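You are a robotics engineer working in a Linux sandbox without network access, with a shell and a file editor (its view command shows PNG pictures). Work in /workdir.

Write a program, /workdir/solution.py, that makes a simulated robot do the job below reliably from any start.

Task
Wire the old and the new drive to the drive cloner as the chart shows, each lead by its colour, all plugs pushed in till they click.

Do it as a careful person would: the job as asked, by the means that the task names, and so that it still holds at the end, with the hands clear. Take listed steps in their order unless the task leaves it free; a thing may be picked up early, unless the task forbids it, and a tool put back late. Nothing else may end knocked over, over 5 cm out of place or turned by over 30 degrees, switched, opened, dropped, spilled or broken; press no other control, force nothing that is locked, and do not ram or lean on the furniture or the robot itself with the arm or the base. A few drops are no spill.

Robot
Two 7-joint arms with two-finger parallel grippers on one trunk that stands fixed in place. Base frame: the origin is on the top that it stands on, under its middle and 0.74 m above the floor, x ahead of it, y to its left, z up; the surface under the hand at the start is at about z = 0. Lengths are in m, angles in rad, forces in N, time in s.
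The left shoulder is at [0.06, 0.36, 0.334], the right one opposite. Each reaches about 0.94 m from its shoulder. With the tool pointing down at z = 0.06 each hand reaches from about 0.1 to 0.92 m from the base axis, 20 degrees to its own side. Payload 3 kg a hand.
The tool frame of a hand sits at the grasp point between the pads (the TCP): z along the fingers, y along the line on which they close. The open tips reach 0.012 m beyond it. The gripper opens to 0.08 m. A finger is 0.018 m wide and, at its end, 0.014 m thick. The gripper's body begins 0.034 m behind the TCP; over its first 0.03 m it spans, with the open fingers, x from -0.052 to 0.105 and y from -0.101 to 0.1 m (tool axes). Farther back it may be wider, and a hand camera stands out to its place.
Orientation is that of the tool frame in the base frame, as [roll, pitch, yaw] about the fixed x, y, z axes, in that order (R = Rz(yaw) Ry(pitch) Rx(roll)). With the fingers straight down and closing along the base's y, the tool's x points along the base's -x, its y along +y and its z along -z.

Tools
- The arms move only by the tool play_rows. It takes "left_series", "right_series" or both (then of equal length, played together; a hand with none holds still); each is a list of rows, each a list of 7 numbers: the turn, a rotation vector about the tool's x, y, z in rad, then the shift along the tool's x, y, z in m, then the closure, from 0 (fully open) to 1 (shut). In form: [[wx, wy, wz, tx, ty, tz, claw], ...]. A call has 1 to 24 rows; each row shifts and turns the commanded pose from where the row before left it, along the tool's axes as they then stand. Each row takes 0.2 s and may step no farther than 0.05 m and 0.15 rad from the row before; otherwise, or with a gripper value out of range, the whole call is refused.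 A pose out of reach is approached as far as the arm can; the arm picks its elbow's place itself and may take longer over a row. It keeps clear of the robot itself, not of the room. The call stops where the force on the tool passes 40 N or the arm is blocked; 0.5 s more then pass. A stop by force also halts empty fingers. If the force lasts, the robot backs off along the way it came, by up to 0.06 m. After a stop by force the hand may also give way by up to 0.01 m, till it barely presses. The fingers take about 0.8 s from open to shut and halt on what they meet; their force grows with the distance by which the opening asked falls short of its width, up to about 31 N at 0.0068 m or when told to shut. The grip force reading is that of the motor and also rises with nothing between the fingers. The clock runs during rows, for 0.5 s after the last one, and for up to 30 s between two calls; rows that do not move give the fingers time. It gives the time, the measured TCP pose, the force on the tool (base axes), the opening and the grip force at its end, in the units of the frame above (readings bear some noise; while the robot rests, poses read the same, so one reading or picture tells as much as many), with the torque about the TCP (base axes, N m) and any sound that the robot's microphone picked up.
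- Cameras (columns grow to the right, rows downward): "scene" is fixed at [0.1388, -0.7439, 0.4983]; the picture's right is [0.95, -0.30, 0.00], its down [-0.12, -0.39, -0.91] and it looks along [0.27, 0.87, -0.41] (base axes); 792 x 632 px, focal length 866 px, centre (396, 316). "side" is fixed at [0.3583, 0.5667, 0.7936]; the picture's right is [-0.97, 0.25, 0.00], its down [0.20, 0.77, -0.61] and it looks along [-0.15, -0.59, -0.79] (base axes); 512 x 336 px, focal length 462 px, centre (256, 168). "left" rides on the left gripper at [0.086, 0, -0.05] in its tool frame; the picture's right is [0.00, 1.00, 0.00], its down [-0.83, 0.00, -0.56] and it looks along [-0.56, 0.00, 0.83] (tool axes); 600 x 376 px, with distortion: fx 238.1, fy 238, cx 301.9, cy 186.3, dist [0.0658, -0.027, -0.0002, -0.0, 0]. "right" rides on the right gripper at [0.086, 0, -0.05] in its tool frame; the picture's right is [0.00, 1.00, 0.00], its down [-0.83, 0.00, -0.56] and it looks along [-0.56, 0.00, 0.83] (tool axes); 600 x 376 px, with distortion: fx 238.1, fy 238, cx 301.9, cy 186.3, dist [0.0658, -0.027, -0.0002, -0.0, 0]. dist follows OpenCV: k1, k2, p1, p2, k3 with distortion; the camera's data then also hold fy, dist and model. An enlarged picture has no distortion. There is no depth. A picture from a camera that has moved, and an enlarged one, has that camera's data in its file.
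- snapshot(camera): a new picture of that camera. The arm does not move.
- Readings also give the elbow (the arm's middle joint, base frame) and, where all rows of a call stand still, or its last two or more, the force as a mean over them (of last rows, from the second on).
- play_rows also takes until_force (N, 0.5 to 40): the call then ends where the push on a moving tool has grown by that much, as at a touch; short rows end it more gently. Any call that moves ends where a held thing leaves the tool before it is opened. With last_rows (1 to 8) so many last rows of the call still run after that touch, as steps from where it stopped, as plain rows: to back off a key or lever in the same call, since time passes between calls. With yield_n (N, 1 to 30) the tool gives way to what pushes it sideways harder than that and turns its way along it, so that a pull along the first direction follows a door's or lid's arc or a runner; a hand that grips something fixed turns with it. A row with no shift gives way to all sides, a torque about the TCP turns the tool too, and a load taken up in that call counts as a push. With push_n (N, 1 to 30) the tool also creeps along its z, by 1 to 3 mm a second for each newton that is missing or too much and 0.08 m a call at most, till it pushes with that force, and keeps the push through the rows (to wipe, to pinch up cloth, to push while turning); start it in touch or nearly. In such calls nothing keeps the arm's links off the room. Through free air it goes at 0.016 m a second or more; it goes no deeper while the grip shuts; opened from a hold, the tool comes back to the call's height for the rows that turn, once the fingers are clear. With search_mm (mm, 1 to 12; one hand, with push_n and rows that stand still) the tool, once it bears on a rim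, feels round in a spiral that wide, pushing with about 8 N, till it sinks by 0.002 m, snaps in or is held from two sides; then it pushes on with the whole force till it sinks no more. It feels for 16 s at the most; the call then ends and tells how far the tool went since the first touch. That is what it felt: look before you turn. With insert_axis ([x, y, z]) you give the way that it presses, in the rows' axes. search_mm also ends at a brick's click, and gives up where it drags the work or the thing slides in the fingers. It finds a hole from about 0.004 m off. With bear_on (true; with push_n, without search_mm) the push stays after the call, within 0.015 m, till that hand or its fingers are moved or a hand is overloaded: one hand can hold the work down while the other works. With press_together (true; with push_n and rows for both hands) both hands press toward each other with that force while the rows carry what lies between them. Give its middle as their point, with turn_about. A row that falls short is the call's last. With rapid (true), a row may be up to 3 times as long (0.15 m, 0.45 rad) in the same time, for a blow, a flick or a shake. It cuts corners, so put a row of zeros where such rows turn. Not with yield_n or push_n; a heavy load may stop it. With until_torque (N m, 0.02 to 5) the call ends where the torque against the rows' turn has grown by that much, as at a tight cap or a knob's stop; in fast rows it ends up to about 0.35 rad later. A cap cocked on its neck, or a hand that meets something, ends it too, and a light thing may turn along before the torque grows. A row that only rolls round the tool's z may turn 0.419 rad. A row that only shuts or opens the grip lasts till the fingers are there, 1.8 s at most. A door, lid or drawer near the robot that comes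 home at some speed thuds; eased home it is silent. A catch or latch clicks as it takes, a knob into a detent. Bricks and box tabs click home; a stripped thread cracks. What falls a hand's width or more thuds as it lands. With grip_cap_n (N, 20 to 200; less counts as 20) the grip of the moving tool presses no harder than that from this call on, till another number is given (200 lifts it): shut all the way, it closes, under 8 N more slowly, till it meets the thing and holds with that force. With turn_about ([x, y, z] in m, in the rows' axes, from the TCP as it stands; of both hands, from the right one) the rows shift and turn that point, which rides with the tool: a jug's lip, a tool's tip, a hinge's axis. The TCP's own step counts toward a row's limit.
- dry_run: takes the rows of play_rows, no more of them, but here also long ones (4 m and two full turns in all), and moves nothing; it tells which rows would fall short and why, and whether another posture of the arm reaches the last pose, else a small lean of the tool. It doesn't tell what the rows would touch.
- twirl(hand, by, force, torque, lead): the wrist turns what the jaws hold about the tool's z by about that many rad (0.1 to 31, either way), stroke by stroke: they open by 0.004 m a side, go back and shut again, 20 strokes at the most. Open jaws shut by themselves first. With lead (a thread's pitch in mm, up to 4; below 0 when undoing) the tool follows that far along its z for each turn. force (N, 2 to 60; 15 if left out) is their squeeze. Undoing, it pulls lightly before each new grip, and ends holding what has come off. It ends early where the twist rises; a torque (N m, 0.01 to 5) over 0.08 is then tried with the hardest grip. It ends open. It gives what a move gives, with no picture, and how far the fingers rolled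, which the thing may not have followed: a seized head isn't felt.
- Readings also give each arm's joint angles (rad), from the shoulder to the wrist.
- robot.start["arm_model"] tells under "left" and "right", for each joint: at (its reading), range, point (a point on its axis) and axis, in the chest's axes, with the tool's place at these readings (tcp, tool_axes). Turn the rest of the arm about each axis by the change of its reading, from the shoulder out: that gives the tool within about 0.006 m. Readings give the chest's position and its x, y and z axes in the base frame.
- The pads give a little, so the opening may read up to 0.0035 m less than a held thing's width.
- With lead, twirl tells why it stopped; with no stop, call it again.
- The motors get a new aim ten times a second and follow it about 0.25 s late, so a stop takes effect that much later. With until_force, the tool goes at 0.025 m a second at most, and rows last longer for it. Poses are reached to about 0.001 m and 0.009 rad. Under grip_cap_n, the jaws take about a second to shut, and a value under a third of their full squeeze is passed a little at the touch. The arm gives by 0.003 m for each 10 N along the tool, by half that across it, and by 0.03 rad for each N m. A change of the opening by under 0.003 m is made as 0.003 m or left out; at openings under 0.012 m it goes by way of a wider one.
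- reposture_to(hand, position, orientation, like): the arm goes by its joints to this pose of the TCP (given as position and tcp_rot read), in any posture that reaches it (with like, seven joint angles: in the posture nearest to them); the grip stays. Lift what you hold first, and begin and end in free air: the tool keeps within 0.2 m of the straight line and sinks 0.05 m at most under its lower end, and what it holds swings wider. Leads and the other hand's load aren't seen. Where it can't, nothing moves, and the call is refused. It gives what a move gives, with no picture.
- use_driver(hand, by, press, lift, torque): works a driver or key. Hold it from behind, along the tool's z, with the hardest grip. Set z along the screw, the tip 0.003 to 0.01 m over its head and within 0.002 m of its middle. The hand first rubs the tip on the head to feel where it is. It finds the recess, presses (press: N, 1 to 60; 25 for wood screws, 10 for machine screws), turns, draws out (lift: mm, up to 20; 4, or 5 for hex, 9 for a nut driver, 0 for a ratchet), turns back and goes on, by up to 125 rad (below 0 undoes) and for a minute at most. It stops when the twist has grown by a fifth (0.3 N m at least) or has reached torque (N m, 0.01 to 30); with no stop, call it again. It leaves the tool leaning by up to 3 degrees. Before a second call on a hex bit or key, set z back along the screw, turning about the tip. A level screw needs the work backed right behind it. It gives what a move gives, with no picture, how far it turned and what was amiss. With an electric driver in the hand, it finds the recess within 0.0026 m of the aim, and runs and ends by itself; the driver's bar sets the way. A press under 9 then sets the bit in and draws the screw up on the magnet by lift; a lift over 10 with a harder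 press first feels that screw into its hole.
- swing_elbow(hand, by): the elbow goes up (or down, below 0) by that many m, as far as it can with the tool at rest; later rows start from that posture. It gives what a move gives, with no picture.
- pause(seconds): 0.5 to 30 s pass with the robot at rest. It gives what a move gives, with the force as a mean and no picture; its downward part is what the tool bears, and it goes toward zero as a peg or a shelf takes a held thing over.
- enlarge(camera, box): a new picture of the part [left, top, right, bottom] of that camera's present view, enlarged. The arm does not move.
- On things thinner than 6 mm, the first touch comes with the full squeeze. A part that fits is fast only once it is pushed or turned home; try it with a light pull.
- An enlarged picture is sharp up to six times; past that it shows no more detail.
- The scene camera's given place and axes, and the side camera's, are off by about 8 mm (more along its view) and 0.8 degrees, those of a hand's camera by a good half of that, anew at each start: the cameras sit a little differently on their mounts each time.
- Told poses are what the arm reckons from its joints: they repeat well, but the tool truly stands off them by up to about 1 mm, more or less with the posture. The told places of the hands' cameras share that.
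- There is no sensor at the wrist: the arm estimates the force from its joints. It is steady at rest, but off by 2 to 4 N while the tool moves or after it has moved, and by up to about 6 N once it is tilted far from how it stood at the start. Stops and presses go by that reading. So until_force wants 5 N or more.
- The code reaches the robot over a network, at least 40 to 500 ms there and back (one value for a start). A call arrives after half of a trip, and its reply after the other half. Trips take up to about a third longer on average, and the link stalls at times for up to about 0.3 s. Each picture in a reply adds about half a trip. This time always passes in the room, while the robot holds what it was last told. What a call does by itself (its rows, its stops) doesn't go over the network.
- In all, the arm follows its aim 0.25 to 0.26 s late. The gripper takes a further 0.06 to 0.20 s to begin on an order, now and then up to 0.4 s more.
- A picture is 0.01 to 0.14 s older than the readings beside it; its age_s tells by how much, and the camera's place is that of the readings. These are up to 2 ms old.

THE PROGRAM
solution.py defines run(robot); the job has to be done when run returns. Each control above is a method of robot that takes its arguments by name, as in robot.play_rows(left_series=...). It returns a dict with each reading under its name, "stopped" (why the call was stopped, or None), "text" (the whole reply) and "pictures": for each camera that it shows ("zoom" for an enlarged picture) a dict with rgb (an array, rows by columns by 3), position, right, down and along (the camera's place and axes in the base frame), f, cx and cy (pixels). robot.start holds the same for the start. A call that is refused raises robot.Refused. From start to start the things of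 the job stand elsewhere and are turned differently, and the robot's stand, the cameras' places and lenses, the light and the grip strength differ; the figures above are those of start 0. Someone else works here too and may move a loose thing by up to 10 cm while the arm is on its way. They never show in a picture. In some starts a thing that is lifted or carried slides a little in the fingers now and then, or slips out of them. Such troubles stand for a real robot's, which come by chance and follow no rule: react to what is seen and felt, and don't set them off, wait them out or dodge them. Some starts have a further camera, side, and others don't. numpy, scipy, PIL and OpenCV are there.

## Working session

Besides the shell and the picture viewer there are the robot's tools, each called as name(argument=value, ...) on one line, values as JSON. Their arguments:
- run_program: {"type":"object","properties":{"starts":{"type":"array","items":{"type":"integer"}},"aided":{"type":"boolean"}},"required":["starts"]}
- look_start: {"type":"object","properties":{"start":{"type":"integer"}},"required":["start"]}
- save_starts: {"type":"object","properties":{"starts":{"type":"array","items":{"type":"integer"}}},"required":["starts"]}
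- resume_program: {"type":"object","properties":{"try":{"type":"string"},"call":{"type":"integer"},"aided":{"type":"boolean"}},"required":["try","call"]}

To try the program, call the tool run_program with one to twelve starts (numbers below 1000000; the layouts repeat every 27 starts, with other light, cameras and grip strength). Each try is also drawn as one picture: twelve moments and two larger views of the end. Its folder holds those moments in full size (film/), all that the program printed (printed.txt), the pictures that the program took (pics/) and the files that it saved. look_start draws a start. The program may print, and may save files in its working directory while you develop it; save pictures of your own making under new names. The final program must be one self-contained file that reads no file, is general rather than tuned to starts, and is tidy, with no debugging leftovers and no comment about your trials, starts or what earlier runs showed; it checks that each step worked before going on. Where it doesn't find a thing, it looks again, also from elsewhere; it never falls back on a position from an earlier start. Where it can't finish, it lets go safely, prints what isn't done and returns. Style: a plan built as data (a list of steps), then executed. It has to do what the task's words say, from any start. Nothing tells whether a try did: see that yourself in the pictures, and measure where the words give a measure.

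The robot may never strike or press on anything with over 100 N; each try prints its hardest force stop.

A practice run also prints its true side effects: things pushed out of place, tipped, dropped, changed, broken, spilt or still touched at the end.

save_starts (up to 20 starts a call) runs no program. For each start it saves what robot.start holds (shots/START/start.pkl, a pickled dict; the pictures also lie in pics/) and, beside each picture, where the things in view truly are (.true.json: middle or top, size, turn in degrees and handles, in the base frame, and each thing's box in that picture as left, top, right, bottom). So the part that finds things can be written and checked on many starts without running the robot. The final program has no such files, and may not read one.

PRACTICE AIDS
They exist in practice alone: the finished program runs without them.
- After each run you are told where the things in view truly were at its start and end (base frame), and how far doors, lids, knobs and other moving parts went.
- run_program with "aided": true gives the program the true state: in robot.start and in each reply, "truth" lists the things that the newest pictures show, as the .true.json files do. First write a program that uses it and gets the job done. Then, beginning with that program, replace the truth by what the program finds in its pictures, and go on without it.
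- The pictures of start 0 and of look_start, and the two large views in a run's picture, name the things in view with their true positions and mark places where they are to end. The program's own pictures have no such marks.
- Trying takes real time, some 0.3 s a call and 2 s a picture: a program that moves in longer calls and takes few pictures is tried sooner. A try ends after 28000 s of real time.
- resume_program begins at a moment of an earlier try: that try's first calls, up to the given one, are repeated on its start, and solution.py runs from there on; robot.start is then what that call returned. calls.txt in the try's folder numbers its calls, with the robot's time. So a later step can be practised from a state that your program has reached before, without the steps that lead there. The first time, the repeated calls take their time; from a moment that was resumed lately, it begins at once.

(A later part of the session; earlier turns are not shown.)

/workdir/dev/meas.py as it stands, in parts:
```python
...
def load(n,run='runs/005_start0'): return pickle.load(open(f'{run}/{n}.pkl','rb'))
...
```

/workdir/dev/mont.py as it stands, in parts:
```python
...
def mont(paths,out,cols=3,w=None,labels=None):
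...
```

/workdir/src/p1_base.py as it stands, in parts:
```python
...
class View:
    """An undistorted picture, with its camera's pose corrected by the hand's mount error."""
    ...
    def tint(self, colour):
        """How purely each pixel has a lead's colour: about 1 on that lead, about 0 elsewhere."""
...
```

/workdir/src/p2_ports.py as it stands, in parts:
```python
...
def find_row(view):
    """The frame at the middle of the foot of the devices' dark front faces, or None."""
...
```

```bash
cd /workdir && ls -la . src dev runs && cat src/p1_base.py
```

```text
.:
total 56
drwxr-xr-x  8 agent agent  4096 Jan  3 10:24 .
drwxr-xr-x 22 root  root   4096 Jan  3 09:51 ..
drwxr-xr-x  2 agent agent  4096 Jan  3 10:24 dev
drwxr-xr-x  2 agent agent  4096 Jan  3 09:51 pics
drwxr-xr-x 14 agent agent  4096 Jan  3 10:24 runs
drwxr-xr-x 29 agent agent  4096 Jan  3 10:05 shots
-rw-r--r--  1 agent agent 23774 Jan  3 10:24 solution.py
drwxr-xr-x  2 agent agent  4096 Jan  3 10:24 src
drwxr-xr-x  3 agent agent  4096 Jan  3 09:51 start0

dev:
total 4224
drwxr-xr-x 2 agent agent    4096 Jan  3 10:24 .
drwxr-xr-x 8 agent agent    4096 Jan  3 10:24 ..
-rw-r--r-- 1 agent agent     176 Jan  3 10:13 cal0.npy
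-rw-r--r-- 1 agent agent    1794 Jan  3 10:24 collect1.py
-rw-r--r-- 1 agent agent    2550 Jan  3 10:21 fing.py
-rw-r--r-- 1 agent agent    2479 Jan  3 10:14 lib0.py
-rw-r--r-- 1 agent agent 1043507 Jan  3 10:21 m1.png
-rw-r--r-- 1 agent agent 3237169 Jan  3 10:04 m2.png
-rw-r--r-- 1 agent agent     925 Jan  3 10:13 m3.py
-rw-r--r-- 1 agent agent    3302 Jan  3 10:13 meas.py
-rw-r--r-- 1 agent agent     790 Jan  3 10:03 mont.py
-rw-r--r-- 1 agent agent     592 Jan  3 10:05 truths.py

runs:
total 56
drwxr-xr-x 14 agent agent 4096 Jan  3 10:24 .
drwxr-xr-x  8 agent agent 4096 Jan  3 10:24 ..
drwxr-xr-x  4 agent agent 4096 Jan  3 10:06 003_start0
drwxr-xr-x  4 agent agent 4096 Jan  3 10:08 004_start0
drwxr-xr-x  4 agent agent 4096 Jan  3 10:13 005_start0
drwxr-xr-x  4 agent agent 4096 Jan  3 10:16 006_start0
drwxr-xr-x  4 agent agent 4096 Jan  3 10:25 007_start0
drwxr-xr-x  4 agent agent 4096 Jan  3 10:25 007_start13
drwxr-xr-x  4 agent agent 4096 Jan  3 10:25 007_start15
drwxr-xr-x  4 agent agent 4096 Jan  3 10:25 007_start17
drwxr-xr-x  4 agent agent 4096 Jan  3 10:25 007_start20
drwxr-xr-x  4 agent agent 4096 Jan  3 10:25 007_start23
drwxr-xr-x  4 agent agent 4096 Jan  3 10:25 007_start7
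drwxr-xr-x  4 agent agent 4096 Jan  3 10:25 007_start8

src:
total 36
drwxr-xr-x 2 agent agent  4096 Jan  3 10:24 .
drwxr-xr-x 8 agent agent  4096 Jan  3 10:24 ..
-rw-r--r-- 1 agent agent 12787 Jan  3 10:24 p1_base.py
-rw-r--r-- 1 agent agent  9193 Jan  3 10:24 p2_ports.py
"""Wire the old and the new drive to the drive cloner as the chart shows.

The hand cameras find the ports, read the chart and map the leads in 3-D. A plug that the
fingers can't get at is first drawn into the open by its cord. Each plug is then gripped by its
sides, measured in the hand against its port, and pushed in till it clicks.
"""
from dataclasses import dataclass, field
from itertools import product

import cv2
import numpy as np
from scipy import ndimage
from scipy.optimize import least_squares
from scipy.spatial.transform import Rotation

COLOURS = ("red", "yellow", "green", "blue")
UP = np.array([0.0, 0.0, 1.0])

# The robot (m).
SHOULDERS = {"left": np.array([0.06, 0.36, 0.334]), "right": np.array([0.06, -0.36, 0.334])}
FINGERS_DOWN = np.diag([-1.0, 1.0, -1.0])
CAMERA_PLACE = np.array([0.0867, 0.0, -0.05])
CAMERA_AXES = np.array([[0.0, 1.0, 0.0], [-0.827, 0.0, -0.562], [-0.562, 0.0, 0.827]])
FULL_OPENING = 0.08
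TIP = 0.012
FINGER_HALF_WIDTH = 0.009
FINGER_THICKNESS = 0.0145
HAND_FRONT, HAND_HALF_LENGTH, HAND_UNDERSIDE = 0.052, 0.101, 0.034
TRAVEL_Z = 0.14

# The parts (m). A plug's frame sits in its body: x points to the tongue, y across, z up.
PLUG_LENGTH, PLUG_HEIGHT, PLUG_ROUNDING = 0.026, 0.010, 0.0012
PLUG_WIDTHS = {"data": 0.017, "power": 0.025}
TONGUE_LENGTH = 0.008
RELIEF = np.array([0.007, 0.007, 0.006])
CORD_RADIUS, CORD_LENGTH = 0.002, 0.28
RIM_WIDTHS, RIM_HEIGHT = {"data": 0.013, "power": 0.02104}, 0.00587
PORT_COUNT = 8


class Setback(Exception):
    """A step did not work out; looking again and another try may mend it."""


# ---------------------------------------------------------------- geometry

def unit(v):
    return v / np.linalg.norm(v, axis=-1, keepdims=True)


def turn(rotvec):
    return Rotation.from_rotvec(rotvec).as_matrix()


def heading(yaw):
    return np.array([np.cos(yaw), np.sin(yaw), 0.0])


def yaw_of(direction):
    return np.arctan2(direction[1], direction[0])


def wrapped(angle, period=2 * np.pi):
    return (angle + period / 2) % period - period / 2


def at_height(point, z):
    return np.array([point[0], point[1], z])


@dataclass
class Pose:
    place: np.ndarray
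    axes: np.ndarray

    def to_base(self, points):
        return np.asarray(points) @ self.axes.T + self.place

    def to_local(self, points):
        return (np.asarray(points) - self.place) @ self.axes

    def __matmul__(self, other):
        return Pose(self.to_base(other.place), self.axes @ other.axes)

    def inverse(self):
        return Pose(-self.place @ self.axes, self.axes.T)

    def shifted(self, shift):
        return Pose(self.place + shift, self.axes)

    def lifted_to(self, z):
        return Pose(at_height(self.place, z), self.axes)

    def nudged(self, change):
        """This pose after a shift and a turn (six numbers) in its own axes."""
        return self @ Pose(change[:3], turn(change[3:6]))

    def turn_to(self, other):
        return Rotation.from_matrix(self.axes.T @ other.axes).as_rotvec()

    @property
    def yaw(self):
        return yaw_of(self.axes[:, 0])


def level_pose(place, yaw):
    return Pose(np.asarray(place, float), turn(yaw * UP))


def tool_pose(place, yaw, lean=0.0):
    """Fingers down, closing across the heading `yaw`, their tips swung forward by `lean`."""
    return Pose(np.asarray(place, float), turn(yaw * UP) @ turn([0.0, -lean, 0.0]) @ FINGERS_DOWN)


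def tool_pose_for_camera(place, yaw, lean):
    pose = tool_pose(place, yaw, lean)
    return pose.shifted(-pose.axes @ CAMERA_PLACE)


def box_corners(half):
    return np.array(list(product((-1, 1), repeat=3))) * half


# ---------------------------------------------------------------- pictures

def sample(image, pixels):
    """Bilinear values of a one-channel image at (column, row) places; 0 outside it."""
    return ndimage.map_coordinates(image, [pixels[..., 1], pixels[..., 0]], order=1, cval=0.0)


class View:
    """An undistorted picture, with its camera's pose corrected by the hand's mount error."""

    def __init__(self, picture, mount):
        self.rgb = np.asarray(picture["rgb"])
        self.focal = picture["f"]
        self.centre = np.array([picture["cx"], picture["cy"]]) - 0.5
        axes = np.array([picture["right"], picture["down"], picture["along"]], float).T
        self.told = Pose(np.array(picture["position"], float), Rotation.from_matrix(axes).as_matrix())
        self.camera = self.told.nudged(mount)
        self._tints = {}

    def project(self, points, mount=None):
        local = (self.camera if mount is None else self.told.nudged(mount)).to_local(points)
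        return self.centre + self.focal * local[..., :2] / np.maximum(local[..., 2:], 1e-3)

    def rays(self, pixels):
        slopes = (np.asarray(pixels, float) - self.centre) / self.focal
        return np.concatenate([slopes, np.ones_like(slopes[..., :1])], axis=-1) @ self.camera.axes.T

    def shows(self, pixels, margin=2):
        height, width = self.rgb.shape[:2]
        return np.all((pixels >= margin) & (pixels < np.array([width, height]) - 1 - margin), axis=-1)

    def above_fingers(self, pixels):
        return pixels[..., 1] < self.centre[1] + 0.26 * self.focal

    def pixels_per_metre(self, point):
        return self.focal / self.camera.to_local(point)[2]

    def grey(self, blur=0.7):
        return cv2.GaussianBlur(self.rgb.astype(np.float32).mean(axis=2), (0, 0), blur)

    def tint(self, colour):
        """How purely each pixel has a lead's colour: about 1 on that lead, about 0 elsewhere."""
        if colour not in self._tints:
            smooth = cv2.GaussianBlur(self.rgb.astype(np.float32), (0, 0), 0.6)
            red, green, blue = np.moveaxis(smooth / (smooth.max(axis=2, keepdims=True) + 8), 2, 0)
            excess, neutral, pure = {
                "red": (red - green - np.abs(green - blue), 0.1, 0.55),
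                "yellow": (np.minimum(red, green) - blue - np.maximum(green - red, 0), 0.08, 0.5),
                "green": (green - np.maximum(red, blue), 0.06, 0.4),
                "blue": (blue - np.maximum(red, green), 0.12, 0.48),
            }[colour]
            self._tints[colour] = np.clip((excess - neutral) / (pure - neutral), 0, 1.2)
        return self._tints[colour]


def strongest(response, offsets):
    """Per row of `response`: the offset of its peak, between samples, and the peak's height."""
    rows = np.arange(len(response))
    best = np.clip(response.argmax(axis=1), 1, len(offsets) - 2)
    before, peak, after = (response[rows, best + k] for k in (-1, 0, 1))
    fraction = np.clip(0.5 * (before - after) / np.minimum(before - 2 * peak + after, -1e-6), -1, 1)
    return offsets[best] + fraction * (offsets[1] - offsets[0]), peak


def search_across(image, pixels, normals, reach, taps):
    """Slide a filter, given as (offset, weight) taps, along each normal to its best match."""
    offsets = np.arange(-reach, reach + 0.25, 0.5)
    response = sum(weight * sample(image, pixels[:, None] + (offsets + tap)[:, None] * normals[:, None])
                   for tap, weight in taps)
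    offset, strength = strongest(response, offsets)
    return pixels + offset[:, None] * normals, strength


def normals_in(view, points, along, outward):
    """Unit normals in the picture of 3-D edges, pointing to their `outward` side."""
    pixels = view.project(points)
    normals = unit(view.project(points + 1e-3 * along) - pixels)[:, ::-1] * [1, -1]
    side = np.sum((view.project(points + 1e-3 * outward) - pixels) * normals, axis=1)
    return pixels, normals * np.where(side < 0, -1, 1)[:, None]


@dataclass
class Sighting:
    """Points of a model, and where in a view the edges through them were found."""
    view: View
    points: np.ndarray
    found: np.ndarray
    normals: np.ndarray

    def misses(self, points, mount=None):
        return np.sum((self.view.project(points, mount) - self.found) * self.normals, axis=1)


def solve(misses, start, spread, prior=0.0):
    """Robust least squares for parameters that lie within about `spread` of `prior`."""
    def residuals(x):
        miss = misses(x * spread)
        return np.concatenate([miss / (1 + miss ** 2 / 4) ** 0.25, x - prior / spread])
    return least_squares(residuals, start / spread, method="lm", max_nfev=40 * len(start)).x * spread


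# ---------------------------------------------------------------- arms

class Arm:
    """One arm with its gripper and its camera."""

    def __init__(self, robot, side):
        self.robot, self.side = robot, side
        self.readings = robot.start
        self.lens = robot.start["pictures"][side]
        self.claw = 0.0
        self.mount = np.zeros(6)

    @property
    def pose(self):
        angles = self.readings[self.side + "_tcp_rot"]
        return Pose(np.array(self.readings[self.side + "_position"], float),
                    Rotation.from_euler("xyz", angles).as_matrix())

    @property
    def opening(self):
        return self.readings[self.side + "_width"]

    def strain(self, pose):
        """How far (m) a pose lies outside the shell in which this arm moves with ease."""
        distance = np.linalg.norm(pose.to_base([0.0, 0.0, -0.21]) - SHOULDERS[self.side])
        return max(0.31 - distance, distance - 0.76, 0.0)

    def play(self, steps, **options):
        """Play turn-and-shift steps with the present closure; tell why they stopped, if they did."""
        rows = [[*map(float, step), self.claw] for step in steps]
        for first in range(0, len(rows), 24):
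            self.readings = self.robot.play_rows(**{self.side + "_series": rows[first:first + 24]}, **options)
            if self.readings["stopped"]:
                break
        return self.readings["stopped"]

    def glide(self, *waypoints, stride=0.045, **options):
        """Go in straight lines through the waypoints; tell why the arm stopped, if it did."""
        steps, here = [], self.pose
        for goal in waypoints:
            rotation, shift = here.turn_to(goal), goal.place - here.place
            count = int(max(np.linalg.norm(shift) / stride, np.linalg.norm(rotation) / min(0.14, 6 * stride))) + 1
            if steps:
                steps.append(np.zeros(6))
            steps += [np.r_[rotation, shift @ here.axes @ turn(rotation * k / count)] / count for k in range(count)]
            here = goal
        return self.play(steps, **options)

    def move(self, *waypoints, within=0.004, stride=0.045):
        """Glide through free air, and make sure of the arrival."""
        goal = waypoints[-1]
        for route in (waypoints, [goal], [goal]):
            stopped = self.glide(*route, stride=stride)
            if stopped:
                raise Setback(f"the {self.side} arm {stopped}")
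            miss = np.linalg.norm(self.pose.place - goal.place)
            if miss < within and np.linalg.norm(self.pose.turn_to(goal)) < 0.02:
                return
        if miss > max(within, 0.003) or np.linalg.norm(self.pose.turn_to(goal)) > 0.04:
            raise Setback(f"the {self.side} arm does not reach {goal.place.round(3)}")

    def travel(self, goal, within=0.004):
        """Move to a pose by way of a height at which the hand clears all things."""
        here = self.pose
        route = [pose.lifted_to(TRAVEL_Z) for pose in (here, goal) if pose.place[2] < TRAVEL_Z - 0.01]
        self.move(*route, goal, within=within)

    def aim_fingers(self, opening):
        """Ask for an opening, which the fingers take up during the next move."""
        self.claw = float(np.clip(1 - opening / FULL_OPENING, 0, 1))

    def set_fingers(self, opening):
        self.aim_fingers(opening)
        self.play([np.zeros(6)])

    def look(self, points=None):
        """A picture of the camera's whole field, or enlarged to frame the given points."""
        size = np.array(self.lens["rgb"].shape[1::-1], float)
        middle, half = size / 2, size / 2
        if points is not None:
            camera = (self.pose @ Pose(CAMERA_PLACE, CAMERA_AXES.T)).nudged(self.mount)
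            local = camera.to_local(points)
            slopes = np.clip(local[:, :2] / np.maximum(local[:, 2:], 1e-3), -1.3, 1.3)
            radius2 = np.minimum(np.sum(slopes ** 2, axis=1, keepdims=True), 1.8)
            k1, k2 = self.lens.get("dist", (0, 0))[:2]
            pixels = self.lens["f"] * slopes * (1 + k1 * radius2 + k2 * radius2 ** 2)
            pixels += [self.lens["cx"], self.lens["cy"]]
            half = size / 2 * np.clip(np.max(np.ptp(pixels, axis=0) / size), 1 / 6, 1)
            middle = np.clip((pixels.min(axis=0) + pixels.max(axis=0)) / 2, half, size - half)
        box = [int(round(edge)) for edge in (*(middle - half), *(middle + half))]
        return View(self.robot.enlarge(camera=self.side, box=box)["pictures"]["zoom"], self.mount)
```

```bash
cd /workdir && cat src/p2_ports.py && cat dev/collect1.py && cat dev/mont.py
```

```text
# ---------------------------------------------------------------- devices, ports and chart

@dataclass
class Port:
    """A port; its frame sits on the device's face, with x pointing in and y to the left."""
    kind: str
    pose: Pose


def find_row(view):
    """The frame at the middle of the foot of the devices' dark front faces, or None."""
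    xs, ys = np.arange(0.2, 0.62, 0.002), np.arange(-0.5, 0.5, 0.002)
    ground = np.stack([*np.meshgrid(xs, ys, indexing="ij"), np.zeros((len(xs), len(ys)))], axis=-1)
    pixels = view.project(ground)
    seen = view.shows(pixels) & view.above_fingers(pixels)
    grey = sample(view.grey(), pixels)
    on_lead = sum(sample(view.tint(colour), pixels) for colour in COLOURS) > 0.6
    dark = seen & ~on_lead & (grey < 0.62 * np.median(grey[seen & (ground[..., 0] < 0.4)]))
    dark = ndimage.binary_opening(dark, np.ones((8, 12)))
    columns = dark.any(axis=0)
    foot = np.c_[xs[dark.argmax(axis=0)], ys][columns]
    if len(foot) < 100:
        return None

    def on_line(yaw):
        depth = foot @ heading(yaw)[:2]
        close = np.abs(depth[:, None] - depth) < 0.004
        return foot[close[close.sum(axis=1).argmax()]]

    line = max(map(on_line, np.radians(np.arange(-35, 35.1, 1))), key=len)
    line = max(np.split(line, np.flatnonzero(np.diff(line[:, 1]) > 0.06) + 1), key=len)
    if len(line) < 100:
        return None
    slope, intercept = np.polyfit(line[:, 1], line[:, 0], 1)
    middle = (line[0, 1] + line[-1, 1]) / 2
    return level_pose([intercept + slope * middle, middle, 0.0], -np.arctan(slope))


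def pad_edges(opening):
    """Tool-frame edges between the dark pads and the light fingers: points, directions, light side."""
    points, along, outward = [], [], []
    for side, t in product((-1, 1), np.linspace(0, 1, 10)):
        points += [[0.00875, side * (opening / 2 + 0.00946), -0.004 + 0.011 * t],
                   [0.007 - 0.014 * t, side * (opening / 2 + 0.00803), -0.00594]]
        along += [[0, 0, 1], [1, 0, 0]]
        outward += [[0, side, 0]] * 2
    return np.array(points), np.array(along, float), np.array(outward, float)


def sight_pads(view, tool, opening):
    """Find the pads' edges, whose places are known, in a picture of the open fingers."""
    points, along, outward = pad_edges(opening)
    points, along, outward = tool.to_base(points), along @ tool.axes.T, outward @ tool.axes.T
    _, normals = normals_in(view, points, along, outward)
    shifts = np.array(list(product(np.arange(-0.015, 0.0151, 0.001), repeat=3)))
    pixels = view.project(points + shifts[:, None])
    grey, gap = view.grey(1.5), 0.0012 * view.pixels_per_metre(tool.place)
    contrast = np.log(sample(grey, pixels + gap * normals) + 10) - np.log(sample(grey, pixels - gap * normals) + 10)
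    fit = np.sum(np.minimum(contrast, 0.9) * view.shows(pixels, gap + 1), axis=1)
    shift = shifts[fit > fit.max() - 0.3].mean(axis=0)
    for reach in (2 * gap, gap):
        found, strength = search_across(view.grey(), view.project(points + shift), normals, reach, [(1, 1), (-1, -1)])
        sighting = Sighting(view, points, found, normals)
        shift = solve(lambda x: sighting.misses(points + x) / 0.4, shift, np.full(3, 0.01))
    if np.mean((np.abs(sighting.misses(points + shift)) < 1.2) & (strength > 8)) < 0.75:
        raise Setback("the finger pads are not made out")
    return sighting


def rim_edges(kind):
    """Points on the middle of a port's light rim, in the port's frame, with direction and outside."""
    half_width, half_height = RIM_WIDTHS[kind] / 2, RIM_HEIGHT / 2
    points, along, outward = [], [], []
    for side in (-1, 1):
        for t in np.linspace(-0.8, 0.8, 7):
            points.append([0, t * half_width, side * half_height])
            along.append([0, 1, 0])
            outward.append([0, 0, side])
        for t in np.linspace(-0.5, 0.5, 4):
            points.append([0, side * half_width, t * half_height])
            along.append([0, 0, 1])
            outward.append([0, side, 0])
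    return np.array(points), np.array(along, float), np.array(outward, float)


def spot_rims(view, face, span=(0.34, 0.008, 0.062)):
    """Ports on the plane of `face`, within (sideways, lowest, highest) of its origin, best first."""
    cell = 0.0004
    ys, zs = np.arange(-span[0], span[0], cell), np.arange(span[1], span[2], cell)
    plane = np.stack([np.zeros((len(zs), len(ys))), *np.meshgrid(ys, zs)], axis=-1)
    pixels = view.project(face.to_base(plane))
    flat = np.log(sample(view.grey(0.5), pixels) + 20).astype(np.float32)
    spots = []
    for kind, width in RIM_WIDTHS.items():
        reach = np.round((np.array([width, RIM_HEIGHT]) / 2 + 0.002) / cell).astype(int)
        dy, dz = np.meshgrid(*(np.arange(-n, n + 1) * cell for n in reach))
        off_rim = np.maximum(np.abs(dy) - width / 2, np.abs(dz) - RIM_HEIGHT / 2)
        pattern = np.exp(-0.5 * (off_rim / 0.0005) ** 2).astype(np.float32)
        match = np.pad(cv2.matchTemplate(flat, pattern, cv2.TM_CCOEFF_NORMED), [(n, n) for n in reach[::-1]])
        match *= ndimage.minimum_filter(view.shows(pixels), pattern.shape)
        for i, j in np.argwhere((match > 0.5) & (match == ndimage.maximum_filter(match, 21))):
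            spots.append((match[i, j], Port(kind, Pose(face.to_base(plane[i, j]), face.axes))))
    ports = []
    for _, port in sorted(spots, key=lambda spot: -spot[0]):
        if all(abs(other.pose.to_local(port.pose.place)[1]) > 0.02 for other in ports):
            ports.append(port)
    return ports


def sight_rim(view, port):
    """Fit a rim that shows about where `port` says; gives the edges found and the port as seen."""
    points, along, outward = rim_edges(port.kind)
    pose, scale = port.pose, view.pixels_per_metre(port.pose.place)
    side = max(1.5, 0.0008 * scale)
    for reach in (0.0012, 0.0007):
        base = pose.to_base(points)
        pixels, normals = normals_in(view, base, along @ pose.axes.T, outward @ pose.axes.T)
        found, strength = search_across(view.grey(max(0.6, 0.0002 * scale)), pixels, normals,
                                        max(1.5, reach * scale), [(0, 2), (side, -1), (-side, -1)])
        sighting = Sighting(view, points, found, normals)
        pose = pose.shifted(solve(lambda x: sighting.misses(base + x) / 0.3, np.zeros(3), np.full(3, 0.004)))
    good = (np.abs(sighting.misses(pose.to_base(points))) < max(0.7, 0.0002 * scale)) & (strength > 5)
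    if good.mean() < 0.7:
        return None
    return Sighting(view, points[good], found[good], normals[good]), Port(port.kind, pose)


def adjust_ports(row, pads, views):
    """The ports from left to right and the camera's mount error, fitted to all views together."""
    ports, sightings = [], []
    for view in views:
        for spot in spot_rims(view, row):
            seen = sight_rim(view, spot)
            if seen:
                sighting, port = seen
                same = [k for k, other in enumerate(ports) if other.kind == port.kind
                        and np.linalg.norm(other.pose.place - port.pose.place) < 0.016]
                sightings.append((same[0] if same else len(ports), sighting))
                ports += [] if same else [port]
    if len(ports) != PORT_COUNT:
        raise Setback(f"{len(ports)} ports are seen instead of {PORT_COUNT}")
    places = np.array([port.pose.place for port in ports])

    def misses(x):
        moved, wobble = places + x[6:30].reshape(-1, 3), x[30:].reshape(-1, 3)
        rims = [s.misses(s.points @ row.axes.T + moved[k] + wobble[views.index(s.view)], x[:6]) for k, s in sightings]
        return np.concatenate([pads.misses(pads.points, x[:6]) / 0.5, np.concatenate(rims) / 0.3])

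    spread = np.r_[[0.005] * 3, [0.005] * 3, [0.02] * 24, [0.0003] * 3 * len(views)]
    x = solve(misses, np.zeros(len(spread)), spread)
    places = places + x[6:30].reshape(-1, 3)
    order = np.argsort(-row.to_local(places)[:, 1])
    yaw = -np.arctan(np.polyfit(places[:, 1], places[:, 0], 1)[0])
    return [Port(ports[k].kind, level_pose(places[k], yaw)) for k in order], x[:6]


def read_chart(view, row):
    """The colour of the line that ends at each of the chart's ports, from left to right."""
    height, width = view.rgb.shape[:2]
    rays = view.rays(np.stack(np.meshgrid(np.arange(width), np.arange(height)), axis=-1))
    drop = (view.camera.place[2] - 0.08) / np.maximum(-rays[..., 2:], 0.05)
    spots = row.to_local(view.camera.place + rays * drop)
    on_chart = (spots[..., 0] > 0.11) & (np.abs(spots[..., 1]) < 0.3)
    ends = []
    for colour in COLOURS:
        line = (view.tint(colour) > 0.45) & on_chart
        labels, count = ndimage.label(ndimage.binary_dilation(line, iterations=2))
        if not count:
            raise Setback(f"the chart's {colour} line is not seen")
        points = spots[line & (labels == 1 + np.bincount(labels[line])[1:].argmax())]
        left = points[:, 1] > (points[:, 1].min() + points[:, 1].max()) / 2
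        for leg in (points[left], points[~left]):
            ends.append((leg[leg[:, 0].argmax(), 1], colour) if len(leg) else (0.0, None))
    return [colour for _, colour in sorted(ends, key=lambda end: -end[0])]


import pickle, time
def run(robot):
    arms={s:Arm(robot,s) for s in ('left','right')}
    out={}
    def park(a):
        sg=1 if a.side=='left' else -1
        a.travel(tool_pose([0.3,sg*0.68,0.38],sg*0.6),within=0.02)
    def dump(): pickle.dump({k:v for k,v in out.items()},open('data.pkl','wb'))
    def raw(v): 
        return dict(rgb=v.rgb,f=v.focal,cx=v.centre[0]+.5,cy=v.centre[1]+.5,position=v.told.place,right=v.told.axes[:,0],down=v.told.axes[:,1],along=v.told.axes[:,2])
    for a in arms.values():
        p=a.pose; a.move(p.lifted_to(max(p.place[2],0.36)),within=0.02); park(a)
    row=None
    for side in ('left','right'):
        a=arms[side]
        a.travel(tool_pose_for_camera([0.24,0,0.38],0,-0.26))
        v=a.look(); out[side+'top']=raw(v)
        if row is None:
            row=find_row(v); print('row',row.place,np.degrees(row.yaw)); out['row']=(row.place,row.yaw)
        v=a.look(a.pose.to_base(box_corners([0.02,0.058,0.012]))); out[side+'pads']=(raw(v),a.pose.place,a.pose.axes,a.opening); dump()
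        out[side+'ports']=[]
        for u,d,z in ((0.14,0.13,0.17),(0,0.16,0.21),(-0.14,0.13,0.17)):
            a.move(tool_pose_for_camera(row.to_base([-d,u,z]),row.yaw,0))
            out[side+'ports'].append(raw(a.look(row.to_base(box_corners([0,0.15,0.02])+[0,u,0.035]))))
        a.move(tool_pose(row.to_base([0.08,0,0.33]),row.yaw,0))
        out[side+'chart']=raw(a.look())
        c=0.1 if side=='left' else -0.1
        out[side+'survey']=[]
        for u,d,lean in ((0.15,-0.02,-0.7),(0,0.15,-0.42),(-0.15,-0.02,-0.7)):
            a.move(tool_pose_for_camera(row.to_base([-d,c+u,0.3]),row.yaw,lean)); print(side,u,a.readings[side+'_joint angles'],a.strain(a.pose))
            out[side+'survey'].append(raw(a.look()))
        dump()
        park(a)
import sys, numpy as np
from PIL import Image, ImageDraw
def mont(paths,out,cols=3,w=None,labels=None):
    ims=[Image.open(p).convert('RGB') if isinstance(p,str) else Image.fromarray(p) for p in paths]
    if w: ims=[i.resize((w,int(i.height*w/i.width)),Image.LANCZOS) for i in ims]
    W=max(i.width for i in ims);H=max(i.height for i in ims)
    rows=(len(ims)+cols-1)//cols
    M=Image.new('RGB',(W*cols,H*rows))
    d=ImageDraw.Draw(M)
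    for k,i in enumerate(ims):
        M.paste(i,((k%cols)*W,(k//cols)*H))
        l=labels[k] if labels else (paths[k] if isinstance(paths[k],str) else str(k))
        d.text(((k%cols)*W+3,(k//cols)*H+3),l[-40:],fill=(255,255,0))
    M.save(out)
if __name__=='__main__':
    mont(sys.argv[4:],sys.argv[1],int(sys.argv[2]),int(sys.argv[3]) or None)
```

```bash
cd /workdir && cat > dev/common.py <<'EOF'
import sys, pickle, glob, json, numpy as np, cv2
sys.path.insert(0,'/workdir/dev')
from mont import mont
def load_src(*names):
    import types
    m=types.ModuleType('sol'); sys.modules['sol']=m
    files=sorted(glob.glob('/workdir/src/p*.py'))
    for f in files:
        exec(compile(open(f).read(),f,'exec'),m.__dict__)
    return m
S=load_src()
STARTS=[0,7,8,13,15,17,20,23]
def data(s,run='007'): return pickle.load(open(f'/workdir/runs/{run}_start{s}/data.pkl','rb'))
EOF
cat > dev/t1.py <<'EOF'
from common import *
ims=[];lab=[]
for s in STARTS:
    d=data(s); ims.append(d['lefttop']['rgb']); lab.append(str(s))
mont(ims,'dev/m1.png',3,None,lab)
EOF
python dev/t1.py
```

```text
(no output)
```

View /workdir/dev/m1.png

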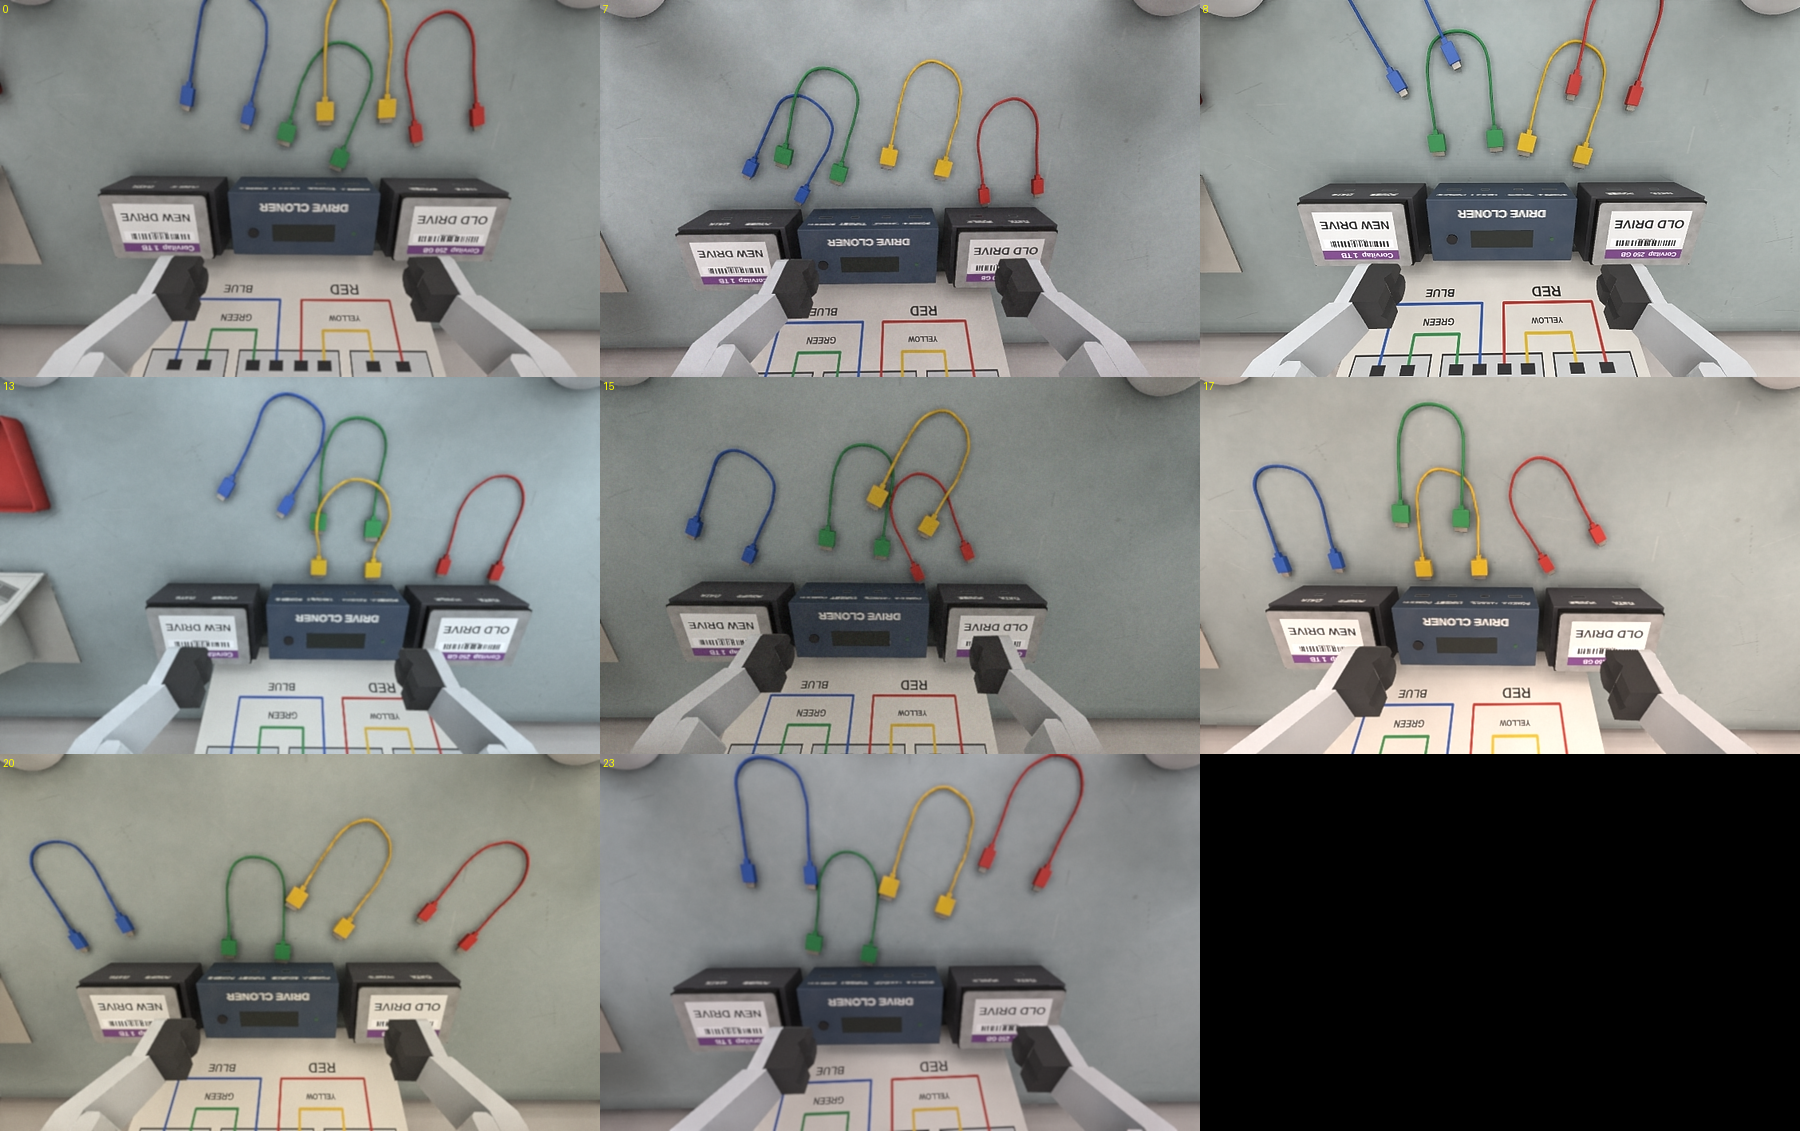

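```bash
cd /workdir && cat > dev/t2.py <<'EOF'
from common import *
ims=[];lab=[]
for s in STARTS:
  for side in ('left','right'):
    d=data(s); v=S.View(d[side+'top'],np.zeros(6))
    t=np.stack([v.tint('red')+v.tint('yellow'),v.tint('green')+v.tint('yellow'),v.tint('blue')],-1)
    if s in (0,7,13,23,20,15): ims.append((np.clip(t,0,1)*255).astype(np.uint8)); lab.append(str(s)+side)
    r=S.find_row(v); print(s,side,r.place.round(4),np.degrees(r.yaw).round(1))
mont(ims,'dev/m1.png',3,None,lab)
EOF
python dev/t2.py
```

```text
0 left [0.3597 0.002  0.    ] -0.2
0 right [ 0.3591 -0.002   0.    ] 0.3
7 left [ 0.4159 -0.056   0.    ] 0.7
7 right [ 0.406 -0.054  0.   ] 0.4
8 left [0.3673 0.003  0.    ] 0.3
8 right [ 0.3642 -0.005   0.    ] 0.0
13 left [0.4154 0.058  0.    ] -0.7
13 right [0.4107 0.05   0.    ] 0.6
15 left [ 0.4119 -0.054   0.    ] -0.6
15 right [ 0.4118 -0.054   0.    ] 0.3
17 left [ 0.418 -0.05   0.   ] -0.7
17 right [ 0.4126 -0.052   0.    ] -0.1
20 left [ 0.4149 -0.041   0.    ] -0.3
20 right [ 0.4161 -0.042   0.    ] 0.0
23 left [0.4195 0.107  0.    ] -0.3
23 right [ 0.4104 -0.046   0.    ] 0.2
```

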